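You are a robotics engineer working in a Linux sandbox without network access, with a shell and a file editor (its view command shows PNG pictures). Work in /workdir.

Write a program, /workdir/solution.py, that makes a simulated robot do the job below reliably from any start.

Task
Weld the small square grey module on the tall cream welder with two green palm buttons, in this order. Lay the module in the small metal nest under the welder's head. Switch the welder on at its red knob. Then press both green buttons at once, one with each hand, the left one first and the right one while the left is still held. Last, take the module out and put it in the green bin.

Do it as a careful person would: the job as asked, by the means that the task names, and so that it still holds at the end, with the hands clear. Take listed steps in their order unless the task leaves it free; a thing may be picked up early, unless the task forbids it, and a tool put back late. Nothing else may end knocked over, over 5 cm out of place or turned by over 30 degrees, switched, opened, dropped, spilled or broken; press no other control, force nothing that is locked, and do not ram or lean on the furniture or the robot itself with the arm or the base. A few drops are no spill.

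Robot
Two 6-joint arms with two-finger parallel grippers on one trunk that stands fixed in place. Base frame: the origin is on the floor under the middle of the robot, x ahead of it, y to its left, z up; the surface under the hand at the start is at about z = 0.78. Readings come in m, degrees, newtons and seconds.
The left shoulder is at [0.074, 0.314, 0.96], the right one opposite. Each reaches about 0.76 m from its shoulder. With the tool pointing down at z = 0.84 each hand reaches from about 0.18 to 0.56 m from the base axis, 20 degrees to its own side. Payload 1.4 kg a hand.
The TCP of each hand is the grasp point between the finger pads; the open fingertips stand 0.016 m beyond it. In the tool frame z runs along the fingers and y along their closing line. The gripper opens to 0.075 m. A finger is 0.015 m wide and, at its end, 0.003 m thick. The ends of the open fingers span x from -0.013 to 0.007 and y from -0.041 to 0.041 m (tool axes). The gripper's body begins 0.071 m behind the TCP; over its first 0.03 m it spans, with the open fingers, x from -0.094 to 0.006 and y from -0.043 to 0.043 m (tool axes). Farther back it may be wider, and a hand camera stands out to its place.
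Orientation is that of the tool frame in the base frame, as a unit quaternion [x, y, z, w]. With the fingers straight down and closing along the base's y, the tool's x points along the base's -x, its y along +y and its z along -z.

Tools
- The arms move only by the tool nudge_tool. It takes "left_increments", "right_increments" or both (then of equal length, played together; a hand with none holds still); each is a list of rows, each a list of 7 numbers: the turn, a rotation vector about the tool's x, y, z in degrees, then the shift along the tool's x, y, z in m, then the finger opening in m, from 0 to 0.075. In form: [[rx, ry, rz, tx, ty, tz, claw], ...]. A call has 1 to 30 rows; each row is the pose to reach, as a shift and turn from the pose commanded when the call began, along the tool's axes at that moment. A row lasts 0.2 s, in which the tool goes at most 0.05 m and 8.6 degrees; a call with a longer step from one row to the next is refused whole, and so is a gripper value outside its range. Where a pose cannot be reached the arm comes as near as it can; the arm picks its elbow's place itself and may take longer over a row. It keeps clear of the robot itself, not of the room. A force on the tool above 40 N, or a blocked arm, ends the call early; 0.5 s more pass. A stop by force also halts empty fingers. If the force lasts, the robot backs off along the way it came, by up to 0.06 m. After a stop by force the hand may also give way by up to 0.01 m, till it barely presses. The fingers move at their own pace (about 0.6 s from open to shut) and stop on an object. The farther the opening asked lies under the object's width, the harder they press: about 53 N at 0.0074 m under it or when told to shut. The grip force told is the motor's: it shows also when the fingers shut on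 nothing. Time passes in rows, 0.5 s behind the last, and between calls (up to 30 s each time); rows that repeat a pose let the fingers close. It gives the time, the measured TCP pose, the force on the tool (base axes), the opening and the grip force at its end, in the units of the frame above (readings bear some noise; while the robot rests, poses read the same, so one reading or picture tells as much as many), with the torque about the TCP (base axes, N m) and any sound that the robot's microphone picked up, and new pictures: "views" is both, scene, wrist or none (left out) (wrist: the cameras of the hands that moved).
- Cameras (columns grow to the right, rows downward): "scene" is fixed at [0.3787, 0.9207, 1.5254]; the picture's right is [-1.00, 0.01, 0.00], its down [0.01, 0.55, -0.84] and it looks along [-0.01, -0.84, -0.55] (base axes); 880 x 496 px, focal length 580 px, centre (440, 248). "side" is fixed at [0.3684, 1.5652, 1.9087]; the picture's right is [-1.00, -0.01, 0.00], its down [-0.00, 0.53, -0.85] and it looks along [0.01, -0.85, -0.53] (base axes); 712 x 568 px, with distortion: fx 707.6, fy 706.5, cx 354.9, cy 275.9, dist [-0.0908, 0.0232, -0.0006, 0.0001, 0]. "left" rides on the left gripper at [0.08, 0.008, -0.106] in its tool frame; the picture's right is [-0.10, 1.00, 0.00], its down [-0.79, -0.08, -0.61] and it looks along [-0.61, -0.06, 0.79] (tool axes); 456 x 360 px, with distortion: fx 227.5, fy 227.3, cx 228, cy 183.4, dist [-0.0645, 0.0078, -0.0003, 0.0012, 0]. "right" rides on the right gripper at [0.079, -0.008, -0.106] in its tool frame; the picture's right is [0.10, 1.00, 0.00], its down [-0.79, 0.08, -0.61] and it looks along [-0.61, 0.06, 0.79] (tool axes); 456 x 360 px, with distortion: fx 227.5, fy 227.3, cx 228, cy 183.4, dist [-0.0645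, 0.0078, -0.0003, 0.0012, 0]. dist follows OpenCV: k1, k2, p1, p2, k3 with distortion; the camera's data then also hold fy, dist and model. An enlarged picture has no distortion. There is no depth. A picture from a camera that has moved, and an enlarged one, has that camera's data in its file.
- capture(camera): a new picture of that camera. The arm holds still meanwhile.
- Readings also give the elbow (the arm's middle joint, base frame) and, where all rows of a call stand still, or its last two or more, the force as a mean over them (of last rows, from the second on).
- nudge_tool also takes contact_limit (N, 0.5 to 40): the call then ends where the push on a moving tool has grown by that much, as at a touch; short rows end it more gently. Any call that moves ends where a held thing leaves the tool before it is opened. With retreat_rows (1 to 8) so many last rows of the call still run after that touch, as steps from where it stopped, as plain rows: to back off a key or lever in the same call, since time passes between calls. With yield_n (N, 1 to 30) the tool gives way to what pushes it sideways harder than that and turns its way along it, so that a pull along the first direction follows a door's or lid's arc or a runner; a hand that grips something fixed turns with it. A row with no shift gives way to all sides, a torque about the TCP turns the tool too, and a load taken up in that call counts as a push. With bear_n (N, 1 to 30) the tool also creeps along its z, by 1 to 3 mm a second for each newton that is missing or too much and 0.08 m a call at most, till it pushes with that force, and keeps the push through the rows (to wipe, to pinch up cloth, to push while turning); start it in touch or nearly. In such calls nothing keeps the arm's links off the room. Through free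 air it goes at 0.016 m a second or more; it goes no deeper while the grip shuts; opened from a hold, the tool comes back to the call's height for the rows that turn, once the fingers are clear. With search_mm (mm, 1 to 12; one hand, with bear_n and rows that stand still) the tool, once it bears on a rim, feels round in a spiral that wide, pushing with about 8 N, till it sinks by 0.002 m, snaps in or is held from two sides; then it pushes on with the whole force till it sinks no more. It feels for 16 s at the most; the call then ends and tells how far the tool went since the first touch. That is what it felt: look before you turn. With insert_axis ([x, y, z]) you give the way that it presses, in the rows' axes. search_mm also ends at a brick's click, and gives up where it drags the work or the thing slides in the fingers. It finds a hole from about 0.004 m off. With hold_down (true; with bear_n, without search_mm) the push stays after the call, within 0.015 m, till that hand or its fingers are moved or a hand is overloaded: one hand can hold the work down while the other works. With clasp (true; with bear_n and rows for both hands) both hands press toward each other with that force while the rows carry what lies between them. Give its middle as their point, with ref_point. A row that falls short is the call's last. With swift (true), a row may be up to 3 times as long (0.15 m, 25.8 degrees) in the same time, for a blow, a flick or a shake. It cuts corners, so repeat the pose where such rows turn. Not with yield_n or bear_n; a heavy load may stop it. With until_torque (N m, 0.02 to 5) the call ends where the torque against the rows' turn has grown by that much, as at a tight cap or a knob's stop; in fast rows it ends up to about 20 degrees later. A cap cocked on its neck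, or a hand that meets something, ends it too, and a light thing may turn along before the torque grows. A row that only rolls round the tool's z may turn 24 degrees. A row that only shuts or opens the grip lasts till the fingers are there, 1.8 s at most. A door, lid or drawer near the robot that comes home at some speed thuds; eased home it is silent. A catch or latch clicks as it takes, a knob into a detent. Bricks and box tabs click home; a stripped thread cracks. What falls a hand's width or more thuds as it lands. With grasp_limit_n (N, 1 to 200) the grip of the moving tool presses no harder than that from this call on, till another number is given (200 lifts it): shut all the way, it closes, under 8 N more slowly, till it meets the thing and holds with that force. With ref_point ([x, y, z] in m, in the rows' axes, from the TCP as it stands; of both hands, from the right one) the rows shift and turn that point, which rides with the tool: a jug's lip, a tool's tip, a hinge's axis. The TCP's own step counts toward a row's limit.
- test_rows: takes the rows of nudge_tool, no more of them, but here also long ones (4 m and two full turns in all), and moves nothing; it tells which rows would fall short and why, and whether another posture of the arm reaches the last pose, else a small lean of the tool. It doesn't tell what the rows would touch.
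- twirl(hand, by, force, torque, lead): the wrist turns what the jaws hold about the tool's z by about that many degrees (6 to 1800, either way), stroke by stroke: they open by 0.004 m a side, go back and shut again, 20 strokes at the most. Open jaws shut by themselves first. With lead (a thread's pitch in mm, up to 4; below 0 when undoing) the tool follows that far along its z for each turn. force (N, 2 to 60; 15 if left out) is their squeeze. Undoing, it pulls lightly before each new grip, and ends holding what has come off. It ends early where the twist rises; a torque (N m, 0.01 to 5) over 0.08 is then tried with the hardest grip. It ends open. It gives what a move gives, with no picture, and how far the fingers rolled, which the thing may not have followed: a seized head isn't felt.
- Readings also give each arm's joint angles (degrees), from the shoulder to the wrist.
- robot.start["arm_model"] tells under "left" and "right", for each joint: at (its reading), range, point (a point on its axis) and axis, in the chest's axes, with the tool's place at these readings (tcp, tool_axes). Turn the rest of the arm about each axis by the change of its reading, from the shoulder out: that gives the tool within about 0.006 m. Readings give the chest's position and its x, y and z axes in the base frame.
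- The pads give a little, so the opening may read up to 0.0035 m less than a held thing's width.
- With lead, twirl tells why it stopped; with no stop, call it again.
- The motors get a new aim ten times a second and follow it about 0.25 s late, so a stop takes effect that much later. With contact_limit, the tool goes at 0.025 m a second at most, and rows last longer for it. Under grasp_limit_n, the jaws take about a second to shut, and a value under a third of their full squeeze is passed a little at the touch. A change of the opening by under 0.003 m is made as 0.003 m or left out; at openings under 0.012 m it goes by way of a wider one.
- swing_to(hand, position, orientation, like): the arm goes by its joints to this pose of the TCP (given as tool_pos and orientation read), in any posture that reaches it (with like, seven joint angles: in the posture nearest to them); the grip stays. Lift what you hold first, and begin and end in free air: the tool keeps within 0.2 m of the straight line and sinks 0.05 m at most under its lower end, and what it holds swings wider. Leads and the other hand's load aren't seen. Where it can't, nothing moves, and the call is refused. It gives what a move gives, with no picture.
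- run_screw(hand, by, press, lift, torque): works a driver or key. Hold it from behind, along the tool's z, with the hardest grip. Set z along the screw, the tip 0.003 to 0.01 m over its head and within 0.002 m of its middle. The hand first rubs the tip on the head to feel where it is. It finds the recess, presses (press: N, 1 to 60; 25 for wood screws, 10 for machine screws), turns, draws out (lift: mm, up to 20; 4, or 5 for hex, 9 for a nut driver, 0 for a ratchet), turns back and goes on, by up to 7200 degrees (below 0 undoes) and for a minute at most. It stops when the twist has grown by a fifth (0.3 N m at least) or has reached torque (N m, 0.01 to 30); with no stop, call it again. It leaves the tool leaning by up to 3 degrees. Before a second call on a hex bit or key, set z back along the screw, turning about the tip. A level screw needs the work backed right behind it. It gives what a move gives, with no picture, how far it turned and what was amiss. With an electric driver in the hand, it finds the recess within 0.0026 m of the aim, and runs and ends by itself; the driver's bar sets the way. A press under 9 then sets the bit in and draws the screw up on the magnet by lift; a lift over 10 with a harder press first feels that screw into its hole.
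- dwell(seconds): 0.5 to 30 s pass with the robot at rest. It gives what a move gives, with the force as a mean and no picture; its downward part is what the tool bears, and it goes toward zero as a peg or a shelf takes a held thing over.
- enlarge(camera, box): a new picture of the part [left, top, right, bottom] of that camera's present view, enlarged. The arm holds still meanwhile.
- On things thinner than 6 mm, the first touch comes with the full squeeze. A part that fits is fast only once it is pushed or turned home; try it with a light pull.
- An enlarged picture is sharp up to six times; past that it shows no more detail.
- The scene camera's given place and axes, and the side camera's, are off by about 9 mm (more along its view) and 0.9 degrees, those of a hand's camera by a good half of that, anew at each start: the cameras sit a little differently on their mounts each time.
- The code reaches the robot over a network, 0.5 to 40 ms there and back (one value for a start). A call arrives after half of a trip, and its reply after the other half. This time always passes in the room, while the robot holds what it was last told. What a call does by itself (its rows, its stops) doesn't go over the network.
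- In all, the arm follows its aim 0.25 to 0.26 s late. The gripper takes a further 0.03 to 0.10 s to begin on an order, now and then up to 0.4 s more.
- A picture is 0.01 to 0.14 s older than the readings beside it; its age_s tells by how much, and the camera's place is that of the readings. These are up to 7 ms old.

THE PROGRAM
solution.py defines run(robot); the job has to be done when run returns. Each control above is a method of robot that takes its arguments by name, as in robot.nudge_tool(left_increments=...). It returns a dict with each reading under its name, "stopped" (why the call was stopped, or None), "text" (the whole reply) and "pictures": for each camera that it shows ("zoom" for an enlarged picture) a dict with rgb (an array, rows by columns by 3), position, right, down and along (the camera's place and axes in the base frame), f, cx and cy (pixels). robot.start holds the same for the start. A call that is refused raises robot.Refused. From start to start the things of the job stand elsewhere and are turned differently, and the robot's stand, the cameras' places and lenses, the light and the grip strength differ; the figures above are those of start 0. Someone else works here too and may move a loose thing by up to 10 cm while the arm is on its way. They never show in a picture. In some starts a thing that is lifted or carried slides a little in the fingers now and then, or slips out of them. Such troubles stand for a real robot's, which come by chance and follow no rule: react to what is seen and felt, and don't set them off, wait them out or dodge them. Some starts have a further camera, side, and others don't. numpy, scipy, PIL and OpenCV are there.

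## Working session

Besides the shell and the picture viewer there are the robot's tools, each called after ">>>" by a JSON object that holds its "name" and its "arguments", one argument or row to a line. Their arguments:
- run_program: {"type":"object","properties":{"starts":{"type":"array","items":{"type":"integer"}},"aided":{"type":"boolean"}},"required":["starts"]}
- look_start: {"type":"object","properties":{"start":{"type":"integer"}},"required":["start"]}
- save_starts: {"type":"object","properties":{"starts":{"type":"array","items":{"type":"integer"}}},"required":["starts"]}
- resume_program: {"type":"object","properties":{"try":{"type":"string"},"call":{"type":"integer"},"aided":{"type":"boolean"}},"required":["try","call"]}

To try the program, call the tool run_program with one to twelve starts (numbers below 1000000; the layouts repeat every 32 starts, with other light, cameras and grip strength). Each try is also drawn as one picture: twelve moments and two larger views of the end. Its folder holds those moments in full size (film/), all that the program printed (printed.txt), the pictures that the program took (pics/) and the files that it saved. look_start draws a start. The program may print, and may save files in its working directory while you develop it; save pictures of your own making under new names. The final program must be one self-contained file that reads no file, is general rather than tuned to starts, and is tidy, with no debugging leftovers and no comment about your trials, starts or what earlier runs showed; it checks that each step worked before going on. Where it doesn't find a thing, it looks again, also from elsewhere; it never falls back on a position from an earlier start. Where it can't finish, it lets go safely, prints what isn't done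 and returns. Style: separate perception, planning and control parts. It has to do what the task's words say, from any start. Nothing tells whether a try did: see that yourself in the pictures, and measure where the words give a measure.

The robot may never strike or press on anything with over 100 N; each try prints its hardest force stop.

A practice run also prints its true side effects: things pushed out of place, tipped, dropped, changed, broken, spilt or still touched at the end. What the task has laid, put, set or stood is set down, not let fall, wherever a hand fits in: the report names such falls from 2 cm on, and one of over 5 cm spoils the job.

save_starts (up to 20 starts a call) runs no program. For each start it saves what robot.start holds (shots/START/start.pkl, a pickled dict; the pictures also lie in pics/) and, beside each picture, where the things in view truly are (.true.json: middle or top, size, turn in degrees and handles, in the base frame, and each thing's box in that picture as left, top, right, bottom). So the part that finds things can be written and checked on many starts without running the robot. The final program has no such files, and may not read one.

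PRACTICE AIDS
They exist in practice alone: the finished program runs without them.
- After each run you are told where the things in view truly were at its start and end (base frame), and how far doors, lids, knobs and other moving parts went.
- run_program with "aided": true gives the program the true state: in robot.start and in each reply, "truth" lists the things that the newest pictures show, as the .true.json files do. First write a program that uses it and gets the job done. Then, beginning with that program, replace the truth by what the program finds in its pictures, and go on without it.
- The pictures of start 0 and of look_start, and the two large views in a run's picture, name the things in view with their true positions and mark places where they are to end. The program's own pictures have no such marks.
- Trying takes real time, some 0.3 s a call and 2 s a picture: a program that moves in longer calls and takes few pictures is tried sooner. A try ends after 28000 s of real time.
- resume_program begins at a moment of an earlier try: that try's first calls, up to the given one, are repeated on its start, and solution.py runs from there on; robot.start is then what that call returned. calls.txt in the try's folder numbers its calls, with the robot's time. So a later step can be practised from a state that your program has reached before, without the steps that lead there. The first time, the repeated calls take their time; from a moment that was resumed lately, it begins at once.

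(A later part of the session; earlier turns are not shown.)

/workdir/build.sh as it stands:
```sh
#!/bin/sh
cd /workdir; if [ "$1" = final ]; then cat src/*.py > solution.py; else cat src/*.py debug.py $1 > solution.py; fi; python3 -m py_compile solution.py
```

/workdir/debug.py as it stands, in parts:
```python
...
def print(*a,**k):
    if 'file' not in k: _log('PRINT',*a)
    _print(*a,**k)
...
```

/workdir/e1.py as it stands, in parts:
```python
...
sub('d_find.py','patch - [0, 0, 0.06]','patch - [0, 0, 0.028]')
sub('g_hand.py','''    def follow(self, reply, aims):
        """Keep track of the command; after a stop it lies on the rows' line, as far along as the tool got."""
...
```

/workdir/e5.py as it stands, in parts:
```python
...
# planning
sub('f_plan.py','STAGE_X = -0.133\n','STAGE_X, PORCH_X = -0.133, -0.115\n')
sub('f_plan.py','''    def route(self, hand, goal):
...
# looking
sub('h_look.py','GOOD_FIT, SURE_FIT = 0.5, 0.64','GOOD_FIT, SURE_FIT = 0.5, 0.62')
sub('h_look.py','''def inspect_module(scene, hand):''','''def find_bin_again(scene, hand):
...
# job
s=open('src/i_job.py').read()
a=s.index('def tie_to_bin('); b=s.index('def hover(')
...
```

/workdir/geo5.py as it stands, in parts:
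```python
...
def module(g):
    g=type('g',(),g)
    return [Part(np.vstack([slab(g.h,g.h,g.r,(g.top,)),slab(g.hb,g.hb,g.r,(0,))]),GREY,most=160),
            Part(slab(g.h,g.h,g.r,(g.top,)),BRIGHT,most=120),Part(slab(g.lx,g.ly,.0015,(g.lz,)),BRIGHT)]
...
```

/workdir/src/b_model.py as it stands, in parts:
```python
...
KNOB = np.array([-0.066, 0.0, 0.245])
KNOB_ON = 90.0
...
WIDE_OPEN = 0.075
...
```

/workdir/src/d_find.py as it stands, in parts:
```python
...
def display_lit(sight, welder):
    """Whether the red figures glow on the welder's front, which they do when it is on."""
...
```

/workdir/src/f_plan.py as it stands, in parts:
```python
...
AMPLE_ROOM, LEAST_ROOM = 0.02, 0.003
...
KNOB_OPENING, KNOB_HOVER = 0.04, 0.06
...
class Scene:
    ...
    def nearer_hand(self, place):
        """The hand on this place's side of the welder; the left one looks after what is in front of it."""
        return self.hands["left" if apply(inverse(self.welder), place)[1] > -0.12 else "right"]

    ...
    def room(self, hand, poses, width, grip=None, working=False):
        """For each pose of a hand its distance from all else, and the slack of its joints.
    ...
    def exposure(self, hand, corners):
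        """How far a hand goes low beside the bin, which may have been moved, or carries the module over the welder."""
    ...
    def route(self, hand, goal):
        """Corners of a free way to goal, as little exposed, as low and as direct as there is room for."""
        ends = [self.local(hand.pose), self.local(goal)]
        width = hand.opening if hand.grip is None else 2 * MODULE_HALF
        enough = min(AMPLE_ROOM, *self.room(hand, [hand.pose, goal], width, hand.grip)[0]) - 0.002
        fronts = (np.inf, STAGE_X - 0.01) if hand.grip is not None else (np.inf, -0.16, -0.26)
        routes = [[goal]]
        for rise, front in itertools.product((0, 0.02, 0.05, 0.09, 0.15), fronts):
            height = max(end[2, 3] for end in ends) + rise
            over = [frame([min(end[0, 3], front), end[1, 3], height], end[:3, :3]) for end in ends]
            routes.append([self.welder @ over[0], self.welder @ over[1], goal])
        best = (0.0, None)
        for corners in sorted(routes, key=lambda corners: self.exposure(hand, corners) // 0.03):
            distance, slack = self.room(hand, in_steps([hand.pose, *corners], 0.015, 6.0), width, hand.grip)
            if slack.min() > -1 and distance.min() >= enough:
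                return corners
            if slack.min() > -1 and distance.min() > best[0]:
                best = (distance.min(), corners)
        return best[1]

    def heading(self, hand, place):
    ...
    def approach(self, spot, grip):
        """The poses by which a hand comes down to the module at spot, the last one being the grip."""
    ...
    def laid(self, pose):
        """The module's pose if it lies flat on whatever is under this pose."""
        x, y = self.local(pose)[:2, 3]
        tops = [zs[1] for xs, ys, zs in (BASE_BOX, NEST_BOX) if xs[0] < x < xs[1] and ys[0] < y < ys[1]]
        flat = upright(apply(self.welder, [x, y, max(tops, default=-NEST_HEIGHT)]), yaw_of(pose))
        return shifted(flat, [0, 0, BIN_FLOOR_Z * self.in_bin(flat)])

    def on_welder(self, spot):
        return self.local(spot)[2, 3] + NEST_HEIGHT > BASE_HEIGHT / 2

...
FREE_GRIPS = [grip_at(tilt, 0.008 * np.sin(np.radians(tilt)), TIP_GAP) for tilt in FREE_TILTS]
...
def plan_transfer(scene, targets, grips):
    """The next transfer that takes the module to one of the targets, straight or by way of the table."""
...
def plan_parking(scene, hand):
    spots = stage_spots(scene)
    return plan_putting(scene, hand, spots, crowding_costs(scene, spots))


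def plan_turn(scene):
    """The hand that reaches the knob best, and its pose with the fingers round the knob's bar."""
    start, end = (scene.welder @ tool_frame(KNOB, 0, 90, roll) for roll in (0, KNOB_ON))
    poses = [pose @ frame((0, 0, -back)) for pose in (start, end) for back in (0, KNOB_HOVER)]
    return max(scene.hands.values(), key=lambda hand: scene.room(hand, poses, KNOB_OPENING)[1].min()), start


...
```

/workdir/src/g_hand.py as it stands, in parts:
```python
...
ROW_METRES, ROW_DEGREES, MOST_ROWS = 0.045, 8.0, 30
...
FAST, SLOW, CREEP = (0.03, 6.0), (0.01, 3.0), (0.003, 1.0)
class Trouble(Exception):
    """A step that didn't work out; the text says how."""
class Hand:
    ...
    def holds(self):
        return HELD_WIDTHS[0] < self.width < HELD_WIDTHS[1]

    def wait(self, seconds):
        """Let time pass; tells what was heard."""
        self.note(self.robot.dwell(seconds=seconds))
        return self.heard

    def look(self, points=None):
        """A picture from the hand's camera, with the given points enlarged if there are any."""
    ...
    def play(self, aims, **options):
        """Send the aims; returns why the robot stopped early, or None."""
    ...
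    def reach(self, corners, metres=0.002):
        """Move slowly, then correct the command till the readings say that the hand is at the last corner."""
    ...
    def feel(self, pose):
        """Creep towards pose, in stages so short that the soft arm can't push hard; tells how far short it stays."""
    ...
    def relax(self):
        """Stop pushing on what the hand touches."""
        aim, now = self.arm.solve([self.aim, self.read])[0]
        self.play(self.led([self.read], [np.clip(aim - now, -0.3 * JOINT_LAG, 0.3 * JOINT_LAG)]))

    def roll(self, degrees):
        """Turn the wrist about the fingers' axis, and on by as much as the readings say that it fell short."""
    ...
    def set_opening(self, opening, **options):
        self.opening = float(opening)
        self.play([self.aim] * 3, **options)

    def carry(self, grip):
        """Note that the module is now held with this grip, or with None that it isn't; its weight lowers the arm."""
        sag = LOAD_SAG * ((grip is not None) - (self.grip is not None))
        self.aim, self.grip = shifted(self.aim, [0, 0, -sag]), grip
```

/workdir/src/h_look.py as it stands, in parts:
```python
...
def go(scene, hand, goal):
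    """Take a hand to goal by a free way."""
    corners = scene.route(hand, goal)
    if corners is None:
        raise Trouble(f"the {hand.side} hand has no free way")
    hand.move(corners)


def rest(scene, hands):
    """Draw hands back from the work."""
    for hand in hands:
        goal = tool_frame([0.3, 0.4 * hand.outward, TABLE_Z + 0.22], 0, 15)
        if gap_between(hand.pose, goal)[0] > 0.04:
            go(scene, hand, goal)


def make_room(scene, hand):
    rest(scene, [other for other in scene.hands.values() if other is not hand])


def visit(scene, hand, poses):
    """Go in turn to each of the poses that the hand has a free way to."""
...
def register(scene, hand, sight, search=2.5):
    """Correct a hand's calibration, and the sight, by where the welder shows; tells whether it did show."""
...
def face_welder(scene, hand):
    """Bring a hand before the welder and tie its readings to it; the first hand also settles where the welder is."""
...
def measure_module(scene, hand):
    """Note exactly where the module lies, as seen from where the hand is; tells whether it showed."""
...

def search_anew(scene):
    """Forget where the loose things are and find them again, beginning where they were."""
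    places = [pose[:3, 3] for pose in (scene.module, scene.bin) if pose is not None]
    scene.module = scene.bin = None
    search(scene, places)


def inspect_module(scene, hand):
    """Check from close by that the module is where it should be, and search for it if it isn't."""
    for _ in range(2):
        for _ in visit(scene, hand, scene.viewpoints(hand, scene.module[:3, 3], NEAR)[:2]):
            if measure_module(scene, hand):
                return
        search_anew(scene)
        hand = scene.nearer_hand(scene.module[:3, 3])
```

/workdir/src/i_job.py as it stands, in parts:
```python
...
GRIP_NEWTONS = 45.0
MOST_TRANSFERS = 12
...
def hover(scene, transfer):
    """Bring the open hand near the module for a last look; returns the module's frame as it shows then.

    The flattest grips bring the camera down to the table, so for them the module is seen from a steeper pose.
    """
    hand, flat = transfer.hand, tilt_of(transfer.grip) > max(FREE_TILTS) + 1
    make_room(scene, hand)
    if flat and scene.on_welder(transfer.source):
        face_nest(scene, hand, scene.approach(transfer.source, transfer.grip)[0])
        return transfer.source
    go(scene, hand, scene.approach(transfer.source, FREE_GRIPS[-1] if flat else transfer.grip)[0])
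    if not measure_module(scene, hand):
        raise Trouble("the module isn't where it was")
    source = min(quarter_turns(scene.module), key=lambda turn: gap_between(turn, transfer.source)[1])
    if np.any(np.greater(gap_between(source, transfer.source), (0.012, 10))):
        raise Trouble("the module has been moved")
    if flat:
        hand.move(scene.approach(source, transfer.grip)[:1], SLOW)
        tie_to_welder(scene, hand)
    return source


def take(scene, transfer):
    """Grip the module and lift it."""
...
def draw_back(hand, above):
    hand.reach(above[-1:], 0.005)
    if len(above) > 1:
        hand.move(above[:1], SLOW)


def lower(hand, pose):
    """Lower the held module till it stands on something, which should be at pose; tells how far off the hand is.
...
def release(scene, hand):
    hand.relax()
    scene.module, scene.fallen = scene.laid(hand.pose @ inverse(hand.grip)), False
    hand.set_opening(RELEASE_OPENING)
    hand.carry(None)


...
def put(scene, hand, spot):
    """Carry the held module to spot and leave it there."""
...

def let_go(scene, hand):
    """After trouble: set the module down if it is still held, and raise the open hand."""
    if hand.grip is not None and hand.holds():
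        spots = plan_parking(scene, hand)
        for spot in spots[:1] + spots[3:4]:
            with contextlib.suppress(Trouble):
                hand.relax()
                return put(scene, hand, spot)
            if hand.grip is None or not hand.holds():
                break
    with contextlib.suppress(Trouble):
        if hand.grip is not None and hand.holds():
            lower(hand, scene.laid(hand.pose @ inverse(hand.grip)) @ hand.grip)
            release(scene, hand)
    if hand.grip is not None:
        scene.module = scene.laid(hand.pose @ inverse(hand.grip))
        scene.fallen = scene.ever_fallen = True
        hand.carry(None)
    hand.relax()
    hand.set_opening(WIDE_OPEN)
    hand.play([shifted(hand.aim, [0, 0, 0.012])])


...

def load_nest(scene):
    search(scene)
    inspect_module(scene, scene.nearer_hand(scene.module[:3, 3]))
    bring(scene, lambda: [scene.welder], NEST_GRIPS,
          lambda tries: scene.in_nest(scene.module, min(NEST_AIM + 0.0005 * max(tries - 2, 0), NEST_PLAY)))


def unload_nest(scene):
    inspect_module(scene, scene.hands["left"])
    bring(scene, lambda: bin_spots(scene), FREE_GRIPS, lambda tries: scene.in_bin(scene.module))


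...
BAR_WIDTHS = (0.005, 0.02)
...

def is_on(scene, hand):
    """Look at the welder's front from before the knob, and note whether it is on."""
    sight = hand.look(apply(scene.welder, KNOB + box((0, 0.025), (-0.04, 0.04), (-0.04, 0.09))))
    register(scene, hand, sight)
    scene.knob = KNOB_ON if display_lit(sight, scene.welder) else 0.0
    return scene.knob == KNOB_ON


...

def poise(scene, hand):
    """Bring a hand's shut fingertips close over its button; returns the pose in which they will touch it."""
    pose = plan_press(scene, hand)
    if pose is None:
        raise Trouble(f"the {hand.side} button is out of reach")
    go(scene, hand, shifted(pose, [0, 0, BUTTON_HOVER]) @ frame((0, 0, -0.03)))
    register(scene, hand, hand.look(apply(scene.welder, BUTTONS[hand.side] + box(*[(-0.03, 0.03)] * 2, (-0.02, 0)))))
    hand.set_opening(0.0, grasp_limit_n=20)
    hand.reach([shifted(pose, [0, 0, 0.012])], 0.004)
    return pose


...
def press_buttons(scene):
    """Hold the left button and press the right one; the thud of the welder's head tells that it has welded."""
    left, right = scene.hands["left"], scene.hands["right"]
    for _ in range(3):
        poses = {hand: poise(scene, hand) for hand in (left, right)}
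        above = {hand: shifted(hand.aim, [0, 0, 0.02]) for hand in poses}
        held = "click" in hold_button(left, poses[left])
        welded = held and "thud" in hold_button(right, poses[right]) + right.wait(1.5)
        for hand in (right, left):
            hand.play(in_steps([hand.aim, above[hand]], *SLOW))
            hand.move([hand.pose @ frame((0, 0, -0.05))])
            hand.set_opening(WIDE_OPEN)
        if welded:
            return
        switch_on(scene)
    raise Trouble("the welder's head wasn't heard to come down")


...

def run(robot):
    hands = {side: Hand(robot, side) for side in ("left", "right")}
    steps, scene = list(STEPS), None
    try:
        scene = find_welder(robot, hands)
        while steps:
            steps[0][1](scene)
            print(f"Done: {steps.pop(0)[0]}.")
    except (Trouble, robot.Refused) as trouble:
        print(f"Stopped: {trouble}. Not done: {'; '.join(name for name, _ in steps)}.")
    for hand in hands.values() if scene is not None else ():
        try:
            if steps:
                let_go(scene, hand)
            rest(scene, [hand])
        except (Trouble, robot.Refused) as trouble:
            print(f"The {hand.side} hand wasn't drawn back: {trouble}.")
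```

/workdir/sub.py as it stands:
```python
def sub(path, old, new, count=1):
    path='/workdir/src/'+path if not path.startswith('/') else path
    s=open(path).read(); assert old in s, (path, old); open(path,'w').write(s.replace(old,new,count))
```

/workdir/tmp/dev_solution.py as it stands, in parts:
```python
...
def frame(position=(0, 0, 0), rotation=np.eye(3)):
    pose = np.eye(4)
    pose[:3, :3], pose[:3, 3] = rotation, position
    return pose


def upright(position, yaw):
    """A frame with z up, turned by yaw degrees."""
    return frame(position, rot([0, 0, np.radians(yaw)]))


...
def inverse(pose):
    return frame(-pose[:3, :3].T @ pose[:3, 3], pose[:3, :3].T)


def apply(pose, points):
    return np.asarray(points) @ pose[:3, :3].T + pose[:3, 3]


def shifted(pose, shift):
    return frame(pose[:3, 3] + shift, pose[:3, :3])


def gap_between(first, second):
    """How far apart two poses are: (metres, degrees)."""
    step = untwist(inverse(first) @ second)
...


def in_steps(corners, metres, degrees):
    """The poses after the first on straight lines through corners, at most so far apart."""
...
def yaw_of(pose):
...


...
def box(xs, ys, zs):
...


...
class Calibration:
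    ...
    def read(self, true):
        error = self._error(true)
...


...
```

```bash
cd /workdir && cat > e6.py <<'E'
from sub import sub
sub('f_plan.py','''        enough = min(AMPLE_ROOM, *self.room(hand, [hand.pose, goal], width, hand.grip)[0]) - 0.002
''','''        at_ends = self.room(hand, [hand.pose, goal], width, hand.grip)[0]
''')
sub('f_plan.py','''        best = (0.0, None)
        for corners in sorted(routes, key=lambda corners: self.exposure(hand, corners) // 0.03):
            distance, slack = self.room(hand, in_steps([hand.pose, *corners], 0.015, 6.0), width, hand.grip)
            if slack.min() > -1 and distance.min() >= enough:
                return corners
            if slack.min() > -1 and distance.min() > best[0]:
                best = (distance.min(), corners)
        return best[1]
''','''        best = (-np.inf, None)
        for corners in sorted(routes, key=lambda corners: self.exposure(hand, corners) // 0.03):
            poses = np.array(in_steps([hand.pose, *corners], 0.015, 6.0))
            distance, slack = self.room(hand, poses, width, hand.grip)
            from_ends = np.linalg.norm(poses[:, None, :3, 3] - [hand.pose[:3, 3], goal[:3, 3]], axis=-1)
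            wanted = np.clip((at_ends + 0.2 * from_ends).min(axis=1), 0, np.clip(at_ends.min(), 0.01, AMPLE_ROOM))
            spare = (distance - wanted).min() + 0.002
            if slack.min() > -1 and spare >= 0:
                return corners
            if slack.min() > -1 and spare > best[0] and np.all(distance[wanted > 0.004] > 0):
                best = (spare, corners)
        return best[1]
''')
sub('f_plan.py','''        """Corners of a free way to goal, as little exposed, as low and as direct as there is room for."""''',
'''        """Corners of a free way to goal, as little exposed, as low and as direct as there is room for.

        The way should keep as much room as there is at its ends, and gain some if there is hardly any.
        """''')
s=open('src/i_job.py').read()
a=s.index('def let_go('); b=s.index('def load_nest(')
s=s[:a]+'''def park(scene, hand):
    """Set the held module down at a free place on the table or, failing that, right where it is."""
    hand.relax()
    with contextlib.suppress(Trouble):
        here = scene.laid(hand.pose @ inverse(hand.grip))
        *above, _ = scene.approach(here, hand.grip)
        if scene.on_welder(here) or hand.pose[2, 3] < above[-1][2, 3]:
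            draw_back(hand, above)
    for spot in plan_parking(scene, hand)[:12:4]:
        with contextlib.suppress(Trouble):
            if hand.carrying():
                hand.relax()
                put(scene, hand, spot)
    with contextlib.suppress(Trouble):
        if hand.carrying():
            lower(hand, scene.laid(hand.pose @ inverse(hand.grip)) @ hand.grip)
            release(scene, hand)


def let_go(scene, hand):
    """After trouble: set the module down if it is still held, and raise the open hand."""
    if hand.carrying():
        park(scene, hand)
    if hand.grip is not None:
        scene.module = scene.laid(hand.pose @ inverse(hand.grip))
        scene.fallen = scene.ever_fallen = True
        hand.carry(None)
    hand.relax()
    hand.set_opening(WIDE_OPEN)
    hand.play([shifted(hand.aim, [0, 0, 0.012])])


def bring(scene, spots, grips, arrived):
    """Take the module to one of spots(), in as many transfers as it needs, till arrived(tries) is seen to hold.

    A module that fell into place is taken up and set down again, if there is room for that.
    """
    for tries in range(MOST_TRANSFERS):
        if arrived(tries) and not scene.fallen:
            break
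        transfer = plan_transfer(scene, spots(), grips)
        if transfer is None:
            break
        try:
            take(scene, transfer)
            put(scene, transfer.hand, transfer.target)
            inspect_module(scene, transfer.hand)
        except Trouble as trouble:
            print(f"Trying again: {trouble}.")
            let_go(scene, transfer.hand)
            search_anew(scene)
            inspect_module(scene)
    if not arrived(MOST_TRANSFERS):
        raise Trouble("the module couldn't be brought there")


'''+s[b:]
a=s.index('def is_on('); b=s.index('def poise(')
s=s[:a]+'''def is_on(scene, hand, pose):
    """Look at the welder's front from before the knob, which pose grips, and note whether the welder is on."""
    for back in (0, 0, 0.03, 0.06):
        go(scene, hand, pose @ frame((0, 0, -KNOB_HOVER - back)))
        before = hand.pose
        sight = hand.look(apply(scene.welder, KNOB + box((0, 0.025), (-0.04, 0.04), (-0.04, 0.11))))
        if register(scene, hand, sight, search=7) and gap_between(before, hand.pose)[0] < 0.012:
            scene.knob = KNOB_ON if display_lit(sight, scene.welder) else 0.0
            return scene.knob == KNOB_ON
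    raise Trouble("the knob wasn't made out")


def turn_knob(hand, pose, start, end):
    """Take the knob's bar at pose with the fingers rolled by start, roll them to end, let go and draw back."""
    hand.reach([pose @ frame((0, 0, -0.025))])
    there = hand.feel(pose) < 0.007
    straight = hand.aim
    if there:
        hand.roll(start)
        hand.set_opening(0.0, grasp_limit_n=GRIP_NEWTONS)
        if BAR_WIDTHS[0] < hand.width < BAR_WIDTHS[1]:
            hand.roll(end - start)
        hand.set_opening(KNOB_OPENING)
    back = frame((0, 0, -KNOB_HOVER))
    hand.play(in_steps([hand.aim, hand.aim @ back], *SLOW) + [straight @ back])


def switch_on(scene):
    hand, pose = plan_turn(scene)
    turns = [(0, KNOB_ON + 3), (0, KNOB_ON + 7), (60, KNOB_ON + 7)]
    make_room(scene, hand)
    hand.set_opening(KNOB_OPENING)
    while not is_on(scene, hand, pose):
        if not turns:
            raise Trouble("the welder's display stays dark")
        turn_knob(hand, pose, *turns.pop(0))
    rest(scene, [hand])
    hand.set_opening(WIDE_OPEN)


'''+s[b:]
a=s.index('def run(')
s=s[:a]+'''def recover(scene):
    """Empty both hands, draw them back and take stock of the workplace anew."""
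    for hand in scene.hands.values():
        let_go(scene, hand)
        rest(scene, [hand])
    for hand in scene.hands.values():
        face_welder(scene, hand)
    search_anew(scene)


def carry_out(scene, step):
    for _ in range(2):
        try:
            return step(scene)
        except (Trouble, scene.hands["left"].robot.Refused) as trouble:
            print(f"Beginning the step again: {trouble}.")
            recover(scene)
    return step(scene)


'''+s[a:].replace('steps[0][1](scene)','carry_out(scene, steps[0][1])')
open('src/i_job.py','w').write(s)
sub('i_job.py','inspect_module(scene, scene.nearer_hand(scene.module[:3, 3]))\n    bring','inspect_module(scene)\n    bring')
sub('i_job.py','inspect_module(scene, scene.hands["left"])','inspect_module(scene)')
sub('i_job.py','''    go(scene, hand, scene.approach(transfer.source, FREE_GRIPS[-1] if flat else transfer.grip)[0])
    if not measure_module(scene, hand):
        raise Trouble("the module isn't where it was")
''','''    pose = scene.approach(transfer.source, FREE_GRIPS[-1] if flat else transfer.grip)[0]
    if not any(measure_module(scene, hand) for _ in visit(scene, hand, [pose, shifted(pose, [-0.02, 0, 0.03])])):
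        raise Trouble("the module isn't where it was")
''')
sub('h_look.py','''def inspect_module(scene, hand):
    """Check from close by that the module is where it should be, and search for it if it isn't."""
    for _ in range(2):
''','''def inspect_module(scene, hand=None):
    """Check from close by that the module is where it should be, and search for it if it isn't."""
    for _ in range(2):
        hand = hand or scene.nearer_hand(scene.module[:3, 3])
''')
sub('h_look.py','''        search_anew(scene)
        hand = scene.nearer_hand(scene.module[:3, 3])
''','''        search_anew(scene)
        hand = None
''')
sub('g_hand.py','''    def wait(self, seconds):''','''    def carrying(self):
        return self.grip is not None and self.holds()

    def wait(self, seconds):''')
sub('g_hand.py','''        for _ in range(3):
            self.play(in_steps([self.aim, self.aim @ upright((0, 0, 0), left)], ROW_METRES, 5.0))
            left = degrees - yaw_of(inverse(start) @ self.read)
            if abs(left) < 3:
                return
''','''        for _ in range(3):
            if abs(left) >= 3:
                self.play(in_steps([self.aim, self.aim @ upright((0, 0, 0), left)], ROW_METRES, 5.0))
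                left = degrees - yaw_of(inverse(start) @ self.read)
''')
E
python3 e6.py && ./build.sh && sed -n '/^def poise/,/^STEPS/p' src/i_job.py | head -60
```

```text
def poise(scene, hand):
    """Bring a hand's shut fingertips close over its button; returns the pose in which they will touch it."""
    pose = plan_press(scene, hand)
    if pose is None:
        raise Trouble(f"the {hand.side} button is out of reach")
    go(scene, hand, shifted(pose, [0, 0, BUTTON_HOVER]) @ frame((0, 0, -0.03)))
    register(scene, hand, hand.look(apply(scene.welder, BUTTONS[hand.side] + box(*[(-0.03, 0.03)] * 2, (-0.02, 0)))))
    hand.set_opening(0.0, grasp_limit_n=20)
    hand.reach([shifted(pose, [0, 0, 0.012])], 0.004)
    return pose


def hold_button(hand, pose):
    """Push harder till the button clicks, then one step more, which keeps it down; tells all that was heard."""
    heard = ""
    for _ in range(MOST_PUSHES):
        clicked = "click" in heard
        stopped = hand.push_down(pose)
        heard += hand.heard
        if clicked or stopped or hand.pose[2, 3] < pose[2, 3] - 0.016:
            break
    return heard


def press_buttons(scene):
    """Hold the left button and press the right one; the thud of the welder's head tells that it has welded."""
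    left, right = scene.hands["left"], scene.hands["right"]
    for _ in range(3):
        poses = {hand: poise(scene, hand) for hand in (left, right)}
        above = {hand: shifted(hand.aim, [0, 0, 0.02]) for hand in poses}
        held = "click" in hold_button(left, poses[left])
        welded = held and "thud" in hold_button(right, poses[right]) + right.wait(1.5)
        for hand in (right, left):
            hand.play(in_steps([hand.aim, above[hand]], *SLOW))
            hand.move([hand.pose @ frame((0, 0, -0.05))])
            hand.set_opening(WIDE_OPEN)
        if welded:
            return
        switch_on(scene)
    raise Trouble("the welder's head wasn't heard to come down")


# ---------------------------------------------------------------- the job

STEPS = (("lay the module in the nest", load_nest), ("switch the welder on", switch_on),
```

>>> {"name": "run_program", "arguments": {
  "starts": [12,10,2,15,5,18,6,3,7,9],
  "aided": true
}}

```text
start 12: the program ran to its end; ended at 326 s after 229 calls; force stops 0; side effects: none; picture: runs/028_start12/film.png
truly, at the start (base frame, m): switch module middle [0.67, 0.217, 0.79], turned -4.0 degrees; ultrasonic welder nest top [0.69, 0.0, 0.825], turned -90.0 degrees; ultrasonic welder power switch middle [0.639, 0.0, 1.07], turned to -0.0 degrees (shut 0.0, open 90.0); ultrasonic welder left palm button middle [0.64, 0.115, 0.822], slid to -0.0 (shut 0.0, open 0.004); ultrasonic welder right palm button middle [0.64, -0.115, 0.822], slid to -0.0 (shut 0.0, open 0.004); parts bin middle [0.683, -0.312, 0.81], turned 161.0 degrees; insulating tape middle [0.713, 0.36, 0.789], turned 0.0 degrees; ultrasonic welder tool middle [0.69, 0.0, 0.91], slid to -0.0 (shut 0.0, open 0.012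); ultrasonic welder ram middle [0.69, 0.0, 1.008], slid to -0.0 (shut 0.0, open 0.06)
truly, at the end (base frame, m): switch module middle [0.64, -0.296, 0.794], turned -19.0 degrees; ultrasonic welder nest top [0.69, 0.0, 0.825], turned -90.0 degrees; ultrasonic welder power switch middle [0.639, 0.0, 1.07], turned to 90.0 degrees (shut 0.0, open 90.0); ultrasonic welder left palm button middle [0.64, 0.115, 0.822], slid to -0.0 (shut 0.0, open 0.004); ultrasonic welder right palm button middle [0.64, -0.115, 0.822], slid to -0.0 (shut 0.0, open 0.004); parts bin middle [0.683, -0.312, 0.81], turned 161.0 degrees
truly, parts that move: ultrasonic welder power switch turns from 0 (shut) to 90 (open) degrees: -0 at the start, -0 to 90 on the way, 90 at the end; ultrasonic welder left palm button slides from 0 (shut) to 4 (open) mm: -0 at the start, -0 to 4 on the way, -0 at the end; ultrasonic welder right palm button slides from 0 (shut) to 4 (open) mm: -0 at the start, -0 to 4 on the way, -0 at the end; ultrasonic welder tool slides from 0 (shut) to 12 (open) mm: -0 at the start, -0 to 6.8 on the way, -0 at the end; ultrasonic welder ram slides from 0 (shut) to 60 (open) mm: -0 at the start, -0 to 60 on the way, -0 at the end
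Trying again: the module isn't where it was.
Done: lay the module in the nest.
Done: switch the welder on.
Done: press both green buttons.
Done: put the module in the green bin.

start 10: the program ran to its end; ended at 297 s after 218 calls; force stops 0; side effects: none; picture: runs/028_start10/film.png
truly, at the start (base frame, m): switch module middle [0.693, 0.307, 0.79], turned -179.0 degrees; ultrasonic welder nest top [0.69, 0.0, 0.825], turned -90.0 degrees; ultrasonic welder power switch middle [0.639, 0.0, 1.07], turned to -0.0 degrees (shut 0.0, open 90.0); ultrasonic welder left palm button middle [0.64, 0.115, 0.822], slid to -0.0 (shut 0.0, open 0.004); ultrasonic welder right palm button middle [0.64, -0.115, 0.822], slid to -0.0 (shut 0.0, open 0.004); parts bin middle [0.606, -0.244, 0.81], turned -37.0 degrees; insulating tape middle [0.59, 0.431, 0.789], turned 0.0 degrees; ultrasonic welder tool middle [0.69, 0.0, 0.91], slid to -0.0 (shut 0.0, open 0.012); ultrasonic welder ram middle [0.69, 0.0, 1.008], slid to -0.0 (shut 0.0, open 0.06)
truly, at the end (base frame, m): switch module middle [0.604, -0.231, 0.794], turned -143.0 degrees; ultrasonic welder nest top [0.69, 0.0, 0.825], turned -90.0 degrees; ultrasonic welder power switch middle [0.639, 0.0, 1.07], turned to 90.0 degrees (shut 0.0, open 90.0); ultrasonic welder left palm button middle [0.64, 0.115, 0.822], slid to -0.0 (shut 0.0, open 0.004); ultrasonic welder right palm button middle [0.64, -0.115, 0.822], slid to -0.0 (shut 0.0, open 0.004); parts bin middle [0.606, -0.244, 0.81], turned -38.0 degrees; insulating tape middle [0.59, 0.431, 0.789], turned 0.0 degrees
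truly, parts that move: ultrasonic welder power switch turns from 0 (shut) to 90 (open) degrees: -0 at the start, -0 to 90 on the way, 90 at the end; ultrasonic welder left palm button slides from 0 (shut) to 4 (open) mm: -0 at the start, -0 to 4 on the way, -0 at the end; ultrasonic welder right palm button slides from 0 (shut) to 4 (open) mm: -0 at the start, -0 to 4 on the way, -0 at the end; ultrasonic welder tool slides from 0 (shut) to 12 (open) mm: -0 at the start, -0 to 6.8 on the way, -0 at the end; ultrasonic welder ram slides from 0 (shut) to 60 (open) mm: -0 at the start, -0 to 60 on the way, -0 at the end
Done: lay the module in the nest.
Done: switch the welder on.
Done: press both green buttons.
Done: put the module in the green bin.

start 2: the program ran to its end; ended at 320 s after 228 calls; force stops 0; side effects: none; picture: runs/028_start2/film.png
truly, at the start (base frame, m): switch module middle [0.586, 0.26, 0.79], turned -144.0 degrees; ultrasonic welder nest top [0.69, 0.0, 0.825], turned -90.0 degrees; ultrasonic welder power switch middle [0.639, 0.0, 1.07], turned to -0.0 degrees (shut 0.0, open 90.0); ultrasonic welder left palm button middle [0.64, 0.115, 0.822], slid to -0.0 (shut 0.0, open 0.004); ultrasonic welder right palm button middle [0.64, -0.115, 0.822], slid to -0.0 (shut 0.0, open 0.004); parts bin middle [0.636, -0.27, 0.81], turned -33.0 degrees; insulating tape middle [0.653, 0.36, 0.789], turned 0.0 degrees; ultrasonic welder tool middle [0.69, 0.0, 0.91], slid to -0.0 (shut 0.0, open 0.012); ultrasonic welder ram middle [0.69, 0.0, 1.008], slid to -0.0 (shut 0.0, open 0.06)
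truly, at the end (base frame, m): switch module middle [0.63, -0.255, 0.794], turned -140.0 degrees; ultrasonic welder nest top [0.69, 0.0, 0.825], turned -90.0 degrees; ultrasonic welder power switch middle [0.639, 0.0, 1.07], turned to 90.0 degrees (shut 0.0, open 90.0); ultrasonic welder left palm button middle [0.64, 0.115, 0.822], slid to -0.0 (shut 0.0, open 0.004); ultrasonic welder right palm button middle [0.64, -0.115, 0.822], slid to -0.0 (shut 0.0, open 0.004); parts bin middle [0.636, -0.27, 0.81], turned -33.0 degrees; insulating tape middle [0.653, 0.36, 0.789], turned 0.0 degrees
truly, parts that move: ultrasonic welder power switch turns from 0 (shut) to 90 (open) degrees: -0 at the start, -0 to 90 on the way, 90 at the end; ultrasonic welder left palm button slides from 0 (shut) to 4 (open) mm: -0 at the start, -0 to 4 on the way, -0 at the end; ultrasonic welder right palm button slides from 0 (shut) to 4 (open) mm: -0 at the start, -0 to 4 on the way, -0 at the end; ultrasonic welder tool slides from 0 (shut) to 12 (open) mm: -0 at the start, -0 to 6.8 on the way, -0 at the end; ultrasonic welder ram slides from 0 (shut) to 60 (open) mm: -0 at the start, -0 to 60 on the way, -0 at the end
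Done: lay the module in the nest.
Done: switch the welder on.
Done: press both green buttons.
Done: put the module in the green bin.

start 15: the program ran to its end; ended at 337 s after 242 calls; force stops 0; side effects: none; picture: runs/028_start15/film.png
truly, at the start (base frame, m): switch module middle [0.509, 0.275, 0.79], turned -127.0 degrees; ultrasonic welder nest top [0.64, 0.0, 0.825], turned -90.0 degrees; ultrasonic welder power switch middle [0.589, 0.0, 1.07], turned to -0.0 degrees (shut 0.0, open 90.0); ultrasonic welder left palm button middle [0.59, 0.115, 0.822], slid to -0.0 (shut 0.0, open 0.004); ultrasonic welder right palm button middle [0.59, -0.115, 0.822], slid to -0.0 (shut 0.0, open 0.004); parts bin middle [0.553, -0.261, 0.81], turned 94.0 degrees; insulating tape middle [0.605, 0.36, 0.789], turned 0.0 degrees; ultrasonic welder tool middle [0.64, 0.0, 0.91], slid to -0.0 (shut 0.0, open 0.012); ultrasonic welder ram middle [0.64, 0.0, 1.008], slid to -0.0 (shut 0.0, open 0.06)
truly, at the end (base frame, m): switch module middle [0.543, -0.236, 0.794], turned -71.0 degrees; ultrasonic welder nest top [0.64, 0.0, 0.825], turned -90.0 degrees; ultrasonic welder power switch middle [0.589, 0.0, 1.07], turned to 90.0 degrees (shut 0.0, open 90.0); ultrasonic welder left palm button middle [0.59, 0.115, 0.822], slid to -0.0 (shut 0.0, open 0.004); ultrasonic welder right palm button middle [0.59, -0.115, 0.822], slid to -0.0 (shut 0.0, open 0.004); parts bin middle [0.553, -0.261, 0.81], turned 94.0 degrees; insulating tape middle [0.605, 0.36, 0.789], turned 0.0 degrees
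truly, parts that move: ultrasonic welder power switch turns from 0 (shut) to 90 (open) degrees: -0 at the start, -0 to 90 on the way, 90 at the end; ultrasonic welder left palm button slides from 0 (shut) to 4 (open) mm: -0 at the start, -0 to 4 on the way, -0 at the end; ultrasonic welder right palm button slides from 0 (shut) to 4 (open) mm: -0 at the start, -0 to 4 on the way, -0 at the end; ultrasonic welder tool slides from 0 (shut) to 12 (open) mm: -0 at the start, -0 to -0 on the way, -0 at the end; ultrasonic welder ram slides from 0 (shut) to 60 (open) mm: -0 at the start, -0 to -0 on the way, -0 at the end
Trying again: the module isn't where it was.
Done: lay the module in the nest.
Done: switch the welder on.
Done: press both green buttons.
Done: put the module in the green bin.

start 5: the program ran to its end; ended at 412 s after 307 calls; force stops 0; side effects: none; picture: runs/028_start5/film.png
truly, at the start (base frame, m): switch module middle [0.49, 0.116, 0.79], turned -80.0 degrees; ultrasonic welder nest top [0.64, 0.0, 0.825], turned -90.0 degrees; ultrasonic welder power switch middle [0.589, 0.0, 1.07], turned to -0.0 degrees (shut 0.0, open 90.0); ultrasonic welder left palm button middle [0.59, 0.115, 0.822], slid to -0.0 (shut 0.0, open 0.004); ultrasonic welder right palm button middle [0.59, -0.115, 0.822], slid to -0.0 (shut 0.0, open 0.004); parts bin middle [0.548, -0.345, 0.81], turned 73.0 degrees; insulating tape middle [0.54, 0.297, 0.789], turned 0.0 degrees; ultrasonic welder tool middle [0.64, 0.0, 0.91], slid to -0.0 (shut 0.0, open 0.012); ultrasonic welder ram middle [0.64, 0.0, 1.008], slid to -0.0 (shut 0.0, open 0.06)
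truly, at the end (base frame, m): switch module middle [0.557, -0.318, 0.794], turned -92.0 degrees; ultrasonic welder nest top [0.64, 0.0, 0.825], turned -90.0 degrees; ultrasonic welder power switch middle [0.589, 0.0, 1.07], turned to 90.0 degrees (shut 0.0, open 90.0); ultrasonic welder left palm button middle [0.59, 0.115, 0.822], slid to -0.0 (shut 0.0, open 0.004); ultrasonic welder right palm button middle [0.59, -0.115, 0.822], slid to -0.0 (shut 0.0, open 0.004); parts bin middle [0.548, -0.345, 0.81], turned 73.0 degrees; insulating tape middle [0.54, 0.297, 0.789], turned 0.0 degrees
truly, parts that move: ultrasonic welder power switch turns from 0 (shut) to 90 (open) degrees: -0 at the start, -0 to 90 on the way, 90 at the end; ultrasonic welder left palm button slides from 0 (shut) to 4 (open) mm: -0 at the start, -0 to 4 on the way, -0 at the end; ultrasonic welder right palm button slides from 0 (shut) to 4 (open) mm: -0 at the start, -0 to 4 on the way, -0 at the end; ultrasonic welder tool slides from 0 (shut) to 12 (open) mm: -0 at the start, -0 to 6.8 on the way, -0 at the end; ultrasonic welder ram slides from 0 (shut) to 60 (open) mm: -0 at the start, -0 to 60 on the way, -0 at the end
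Done: lay the module in the nest.
Done: switch the welder on.
Done: press both green buttons.
Done: put the module in the green bin.

start 18: the program ran to its end; ended at 342 s after 242 calls; force stops 0; side effects: none; picture: runs/028_start18/film.png
truly, at the start (base frame, m): switch module middle [0.687, 0.386, 0.79], turned 0.0 degrees; ultrasonic welder nest top [0.69, 0.05, 0.825], turned -90.0 degrees; ultrasonic welder power switch middle [0.639, 0.05, 1.07], turned to -0.0 degrees (shut 0.0, open 90.0); ultrasonic welder left palm button middle [0.64, 0.165, 0.822], slid to -0.0 (shut 0.0, open 0.004); ultrasonic welder right palm button middle [0.64, -0.065, 0.822], slid to -0.0 (shut 0.0, open 0.004); parts bin middle [0.685, -0.224, 0.81], turned -151.0 degrees; ultrasonic welder tool middle [0.69, 0.05, 0.91], slid to -0.0 (shut 0.0, open 0.012); insulating tape middle [0.775, 0.41, 0.789], turned 0.0 degrees; ultrasonic welder ram middle [0.69, 0.05, 1.008], slid to -0.0 (shut 0.0, open 0.06)
truly, at the end (base frame, m): switch module middle [0.655, -0.246, 0.794], turned 29.0 degrees; ultrasonic welder nest top [0.69, 0.05, 0.825], turned -90.0 degrees; ultrasonic welder power switch middle [0.639, 0.05, 1.07], turned to 90.0 degrees (shut 0.0, open 90.0); ultrasonic welder left palm button middle [0.64, 0.165, 0.822], slid to -0.0 (shut 0.0, open 0.004); ultrasonic welder right palm button middle [0.64, -0.065, 0.822], slid to -0.0 (shut 0.0, open 0.004); parts bin middle [0.685, -0.224, 0.81], turned -150.0 degrees
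truly, parts that move: ultrasonic welder power switch turns from 0 (shut) to 90 (open) degrees: -0 at the start, -0 to 90 on the way, 90 at the end; ultrasonic welder left palm button slides from 0 (shut) to 4 (open) mm: -0 at the start, -0 to 4 on the way, -0 at the end; ultrasonic welder right palm button slides from 0 (shut) to 4 (open) mm: -0 at the start, -0 to 4 on the way, -0 at the end; ultrasonic welder tool slides from 0 (shut) to 12 (open) mm: -0 at the start, -0 to 6.8 on the way, -0 at the end; ultrasonic welder ram slides from 0 (shut) to 60 (open) mm: -0 at the start, -0 to 60 on the way, -0 at the end
Done: lay the module in the nest.
Done: switch the welder on.
Done: press both green buttons.
Done: put the module in the green bin.

start 6: the program ran to its end; ended at 293 s after 209 calls; force stops 0; side effects: none; picture: runs/028_start6/film.png
truly, at the start (base frame, m): switch module middle [0.535, 0.188, 0.79], turned 62.0 degrees; ultrasonic welder nest top [0.69, 0.1, 0.825], turned -90.0 degrees; ultrasonic welder power switch middle [0.639, 0.1, 1.07], turned to -0.0 degrees (shut 0.0, open 90.0); ultrasonic welder left palm button middle [0.64, 0.215, 0.822], slid to -0.0 (shut 0.0, open 0.004); ultrasonic welder right palm button middle [0.64, -0.015, 0.822], slid to -0.0 (shut 0.0, open 0.004); parts bin middle [0.589, -0.207, 0.81], turned 17.0 degrees; insulating tape middle [0.59, 0.373, 0.789], turned 0.0 degrees; ultrasonic welder tool middle [0.69, 0.1, 0.91], slid to -0.0 (shut 0.0, open 0.012); ultrasonic welder ram middle [0.69, 0.1, 1.008], slid to -0.0 (shut 0.0, open 0.06); cross screwdriver middle [0.65, -0.63, 0.795], turned 15.0 degrees
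truly, at the end (base frame, m): switch module middle [0.606, -0.222, 0.794], turned 47.0 degrees; ultrasonic welder nest top [0.69, 0.1, 0.825], turned -90.0 degrees; ultrasonic welder power switch middle [0.639, 0.1, 1.07], turned to 90.0 degrees (shut 0.0, open 90.0); ultrasonic welder left palm button middle [0.64, 0.215, 0.822], slid to -0.0 (shut 0.0, open 0.004); ultrasonic welder right palm button middle [0.64, -0.015, 0.822], slid to -0.0 (shut 0.0, open 0.004); parts bin middle [0.589, -0.207, 0.81], turned 17.0 degrees; insulating tape middle [0.59, 0.373, 0.789], turned 0.0 degrees
truly, parts that move: ultrasonic welder power switch turns from 0 (shut) to 90 (open) degrees: -0 at the start, -0 to 90 on the way, 90 at the end; ultrasonic welder left palm button slides from 0 (shut) to 4 (open) mm: -0 at the start, -0 to 4 on the way, -0 at the end; ultrasonic welder right palm button slides from 0 (shut) to 4 (open) mm: -0 at the start, -0 to 3.9 on the way, -0 at the end; ultrasonic welder tool slides from 0 (shut) to 12 (open) mm: -0 at the start, -0 to 6.8 on the way, -0 at the end; ultrasonic welder ram slides from 0 (shut) to 60 (open) mm: -0 at the start, -0 to 60 on the way, -0 at the end
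Done: lay the module in the nest.
Done: switch the welder on.
Done: press both green buttons.
Done: put the module in the green bin.

start 3: the program ran to its end; ended at 246 s after 178 calls; force stops 0; side effects: none; picture: runs/028_start3/film.png
truly, at the start (base frame, m): switch module middle [0.519, 0.21, 0.79], turned 82.0 degrees; ultrasonic welder nest top [0.64, 0.05, 0.825], turned -90.0 degrees; ultrasonic welder power switch middle [0.589, 0.05, 1.07], turned to -0.0 degrees (shut 0.0, open 90.0); ultrasonic welder left palm button middle [0.59, 0.165, 0.822], slid to -0.0 (shut 0.0, open 0.004); ultrasonic welder right palm button middle [0.59, -0.065, 0.822], slid to -0.0 (shut 0.0, open 0.004); parts bin middle [0.588, -0.254, 0.81], turned 127.0 degrees; insulating tape middle [0.54, 0.301, 0.789], turned 0.0 degrees; ultrasonic welder tool middle [0.64, 0.05, 0.91], slid to -0.0 (shut 0.0, open 0.012); ultrasonic welder ram middle [0.64, 0.05, 1.008], slid to -0.0 (shut 0.0, open 0.06); cross screwdriver middle [0.6, -0.68, 0.795], turned 15.0 degrees
truly, at the end (base frame, m): switch module middle [0.592, -0.235, 0.794], turned 128.0 degrees; ultrasonic welder nest top [0.64, 0.05, 0.825], turned -90.0 degrees; ultrasonic welder power switch middle [0.589, 0.05, 1.07], turned to 90.0 degrees (shut 0.0, open 90.0); ultrasonic welder left palm button middle [0.59, 0.165, 0.822], slid to -0.0 (shut 0.0, open 0.004); ultrasonic welder right palm button middle [0.59, -0.065, 0.822], slid to -0.0 (shut 0.0, open 0.004); parts bin middle [0.588, -0.254, 0.81], turned 127.0 degrees; insulating tape middle [0.54, 0.301, 0.789], turned 0.0 degrees
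truly, parts that move: ultrasonic welder power switch turns from 0 (shut) to 90 (open) degrees: -0 at the start, -0 to 90 on the way, 90 at the end; ultrasonic welder left palm button slides from 0 (shut) to 4 (open) mm: -0 at the start, -0 to 4 on the way, -0 at the end; ultrasonic welder right palm button slides from 0 (shut) to 4 (open) mm: -0 at the start, -0 to 4 on the way, -0 at the end; ultrasonic welder tool slides from 0 (shut) to 12 (open) mm: -0 at the start, -0 to 6.8 on the way, -0 at the end; ultrasonic welder ram slides from 0 (shut) to 60 (open) mm: -0 at the start, -0 to 60 on the way, -0 at the end
Done: lay the module in the nest.
Done: switch the welder on.
Done: press both green buttons.
Done: put the module in the green bin.

start 7: the program ran to its end; ended at 295 s after 205 calls; force stops 0; side effects: none; picture: runs/028_start7/film.png
truly, at the start (base frame, m): switch module middle [0.564, 0.105, 0.79], turned 139.0 degrees; ultrasonic welder nest top [0.69, 0.1, 0.825], turned -90.0 degrees; ultrasonic welder power switch middle [0.639, 0.1, 1.07], turned to -0.0 degrees (shut 0.0, open 90.0); ultrasonic welder left palm button middle [0.64, 0.215, 0.822], slid to -0.0 (shut 0.0, open 0.004); ultrasonic welder right palm button middle [0.64, -0.015, 0.822], slid to -0.0 (shut 0.0, open 0.004); parts bin middle [0.604, -0.235, 0.81], turned 35.0 degrees; insulating tape middle [0.59, 0.32, 0.789], turned 0.0 degrees; ultrasonic welder tool middle [0.69, 0.1, 0.91], slid to -0.0 (shut 0.0, open 0.012); ultrasonic welder ram middle [0.69, 0.1, 1.008], slid to -0.0 (shut 0.0, open 0.06); cross screwdriver middle [0.65, -0.63, 0.795], turned 15.0 degrees
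truly, at the end (base frame, m): switch module middle [0.599, -0.237, 0.794], turned 140.0 degrees; ultrasonic welder nest top [0.69, 0.1, 0.825], turned -90.0 degrees; ultrasonic welder power switch middle [0.639, 0.1, 1.07], turned to 90.0 degrees (shut 0.0, open 90.0); ultrasonic welder left palm button middle [0.64, 0.215, 0.822], slid to -0.0 (shut 0.0, open 0.004); ultrasonic welder right palm button middle [0.64, -0.015, 0.822], slid to -0.0 (shut 0.0, open 0.004); parts bin middle [0.604, -0.235, 0.81], turned 35.0 degrees; insulating tape middle [0.59, 0.32, 0.789], turned 0.0 degrees
truly, parts that move: ultrasonic welder power switch turns from 0 (shut) to 90 (open) degrees: -0 at the start, -0 to 90 on the way, 90 at the end; ultrasonic welder left palm button slides from 0 (shut) to 4 (open) mm: -0 at the start, -0 to 4 on the way, -0 at the end; ultrasonic welder right palm button slides from 0 (shut) to 4 (open) mm: -0 at the start, -0 to 3.6 on the way, -0 at the end; ultrasonic welder tool slides from 0 (shut) to 12 (open) mm: -0 at the start, -0 to 6.8 on the way, -0 at the end; ultrasonic welder ram slides from 0 (shut) to 60 (open) mm: -0 at the start, -0 to 60 on the way, -0 at the end
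Done: lay the module in the nest.
Done: switch the welder on.
Done: press both green buttons.
Done: put the module in the green bin.

start 9: the program ran to its end; ended at 200 s after 137 calls; force stops 0; side effects: none; picture: runs/028_start9/film.png
truly, at the start (base frame, m): switch module middle [0.671, 0.304, 0.79], turned 36.0 degrees; ultrasonic welder nest top [0.69, 0.05, 0.825], turned -90.0 degrees; ultrasonic welder power switch middle [0.639, 0.05, 1.07], turned to -0.0 degrees (shut 0.0, open 90.0); ultrasonic welder left palm button middle [0.64, 0.165, 0.822], slid to -0.0 (shut 0.0, open 0.004); ultrasonic welder right palm button middle [0.64, -0.065, 0.822], slid to -0.0 (shut 0.0, open 0.004); parts bin middle [0.689, -0.236, 0.81], turned 119.0 degrees; insulating tape middle [0.66, 0.41, 0.789], turned 0.0 degrees; ultrasonic welder tool middle [0.69, 0.05, 0.91], slid to -0.0 (shut 0.0, open 0.012); ultrasonic welder ram middle [0.69, 0.05, 1.008], slid to -0.0 (shut 0.0, open 0.06)
truly, at the end (base frame, m): switch module middle [0.75, 0.258, 0.79], turned 44.0 degrees; ultrasonic welder nest top [0.69, 0.05, 0.825], turned -90.0 degrees; ultrasonic welder power switch middle [0.639, 0.05, 1.07], turned to -0.0 degrees (shut 0.0, open 90.0); ultrasonic welder left palm button middle [0.64, 0.165, 0.822], slid to -0.0 (shut 0.0, open 0.004); ultrasonic welder right palm button middle [0.64, -0.065, 0.822], slid to -0.0 (shut 0.0, open 0.004); parts bin middle [0.689, -0.236, 0.81], turned 119.0 degrees; insulating tape middle [0.66, 0.41, 0.789], turned 0.0 degrees
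truly, parts that move: ultrasonic welder power switch turns from 0 (shut) to 90 (open) degrees: -0 at the start, -0 to -0 on the way, -0 at the end; ultrasonic welder left palm button slides from 0 (shut) to 4 (open) mm: -0 at the start, -0 to -0 on the way, -0 at the end; ultrasonic welder right palm button slides from 0 (shut) to 4 (open) mm: -0 at the start, -0 to -0 on the way, -0 at the end; ultrasonic welder tool slides from 0 (shut) to 12 (open) mm: -0 at the start, -0 to -0 on the way, -0 at the end; ultrasonic welder ram slides from 0 (shut) to 60 (open) mm: -0 at the start, -0 to -0 on the way, -0 at the end
Trying again: the module isn't where it was.
Beginning the step again: the module couldn't be brought there.
Beginning the step again: the module couldn't be brought there.
Stopped: the module couldn't be brought there. Not done: lay the module in the nest; switch the welder on; press both green buttons; put the module in the green bin.
```

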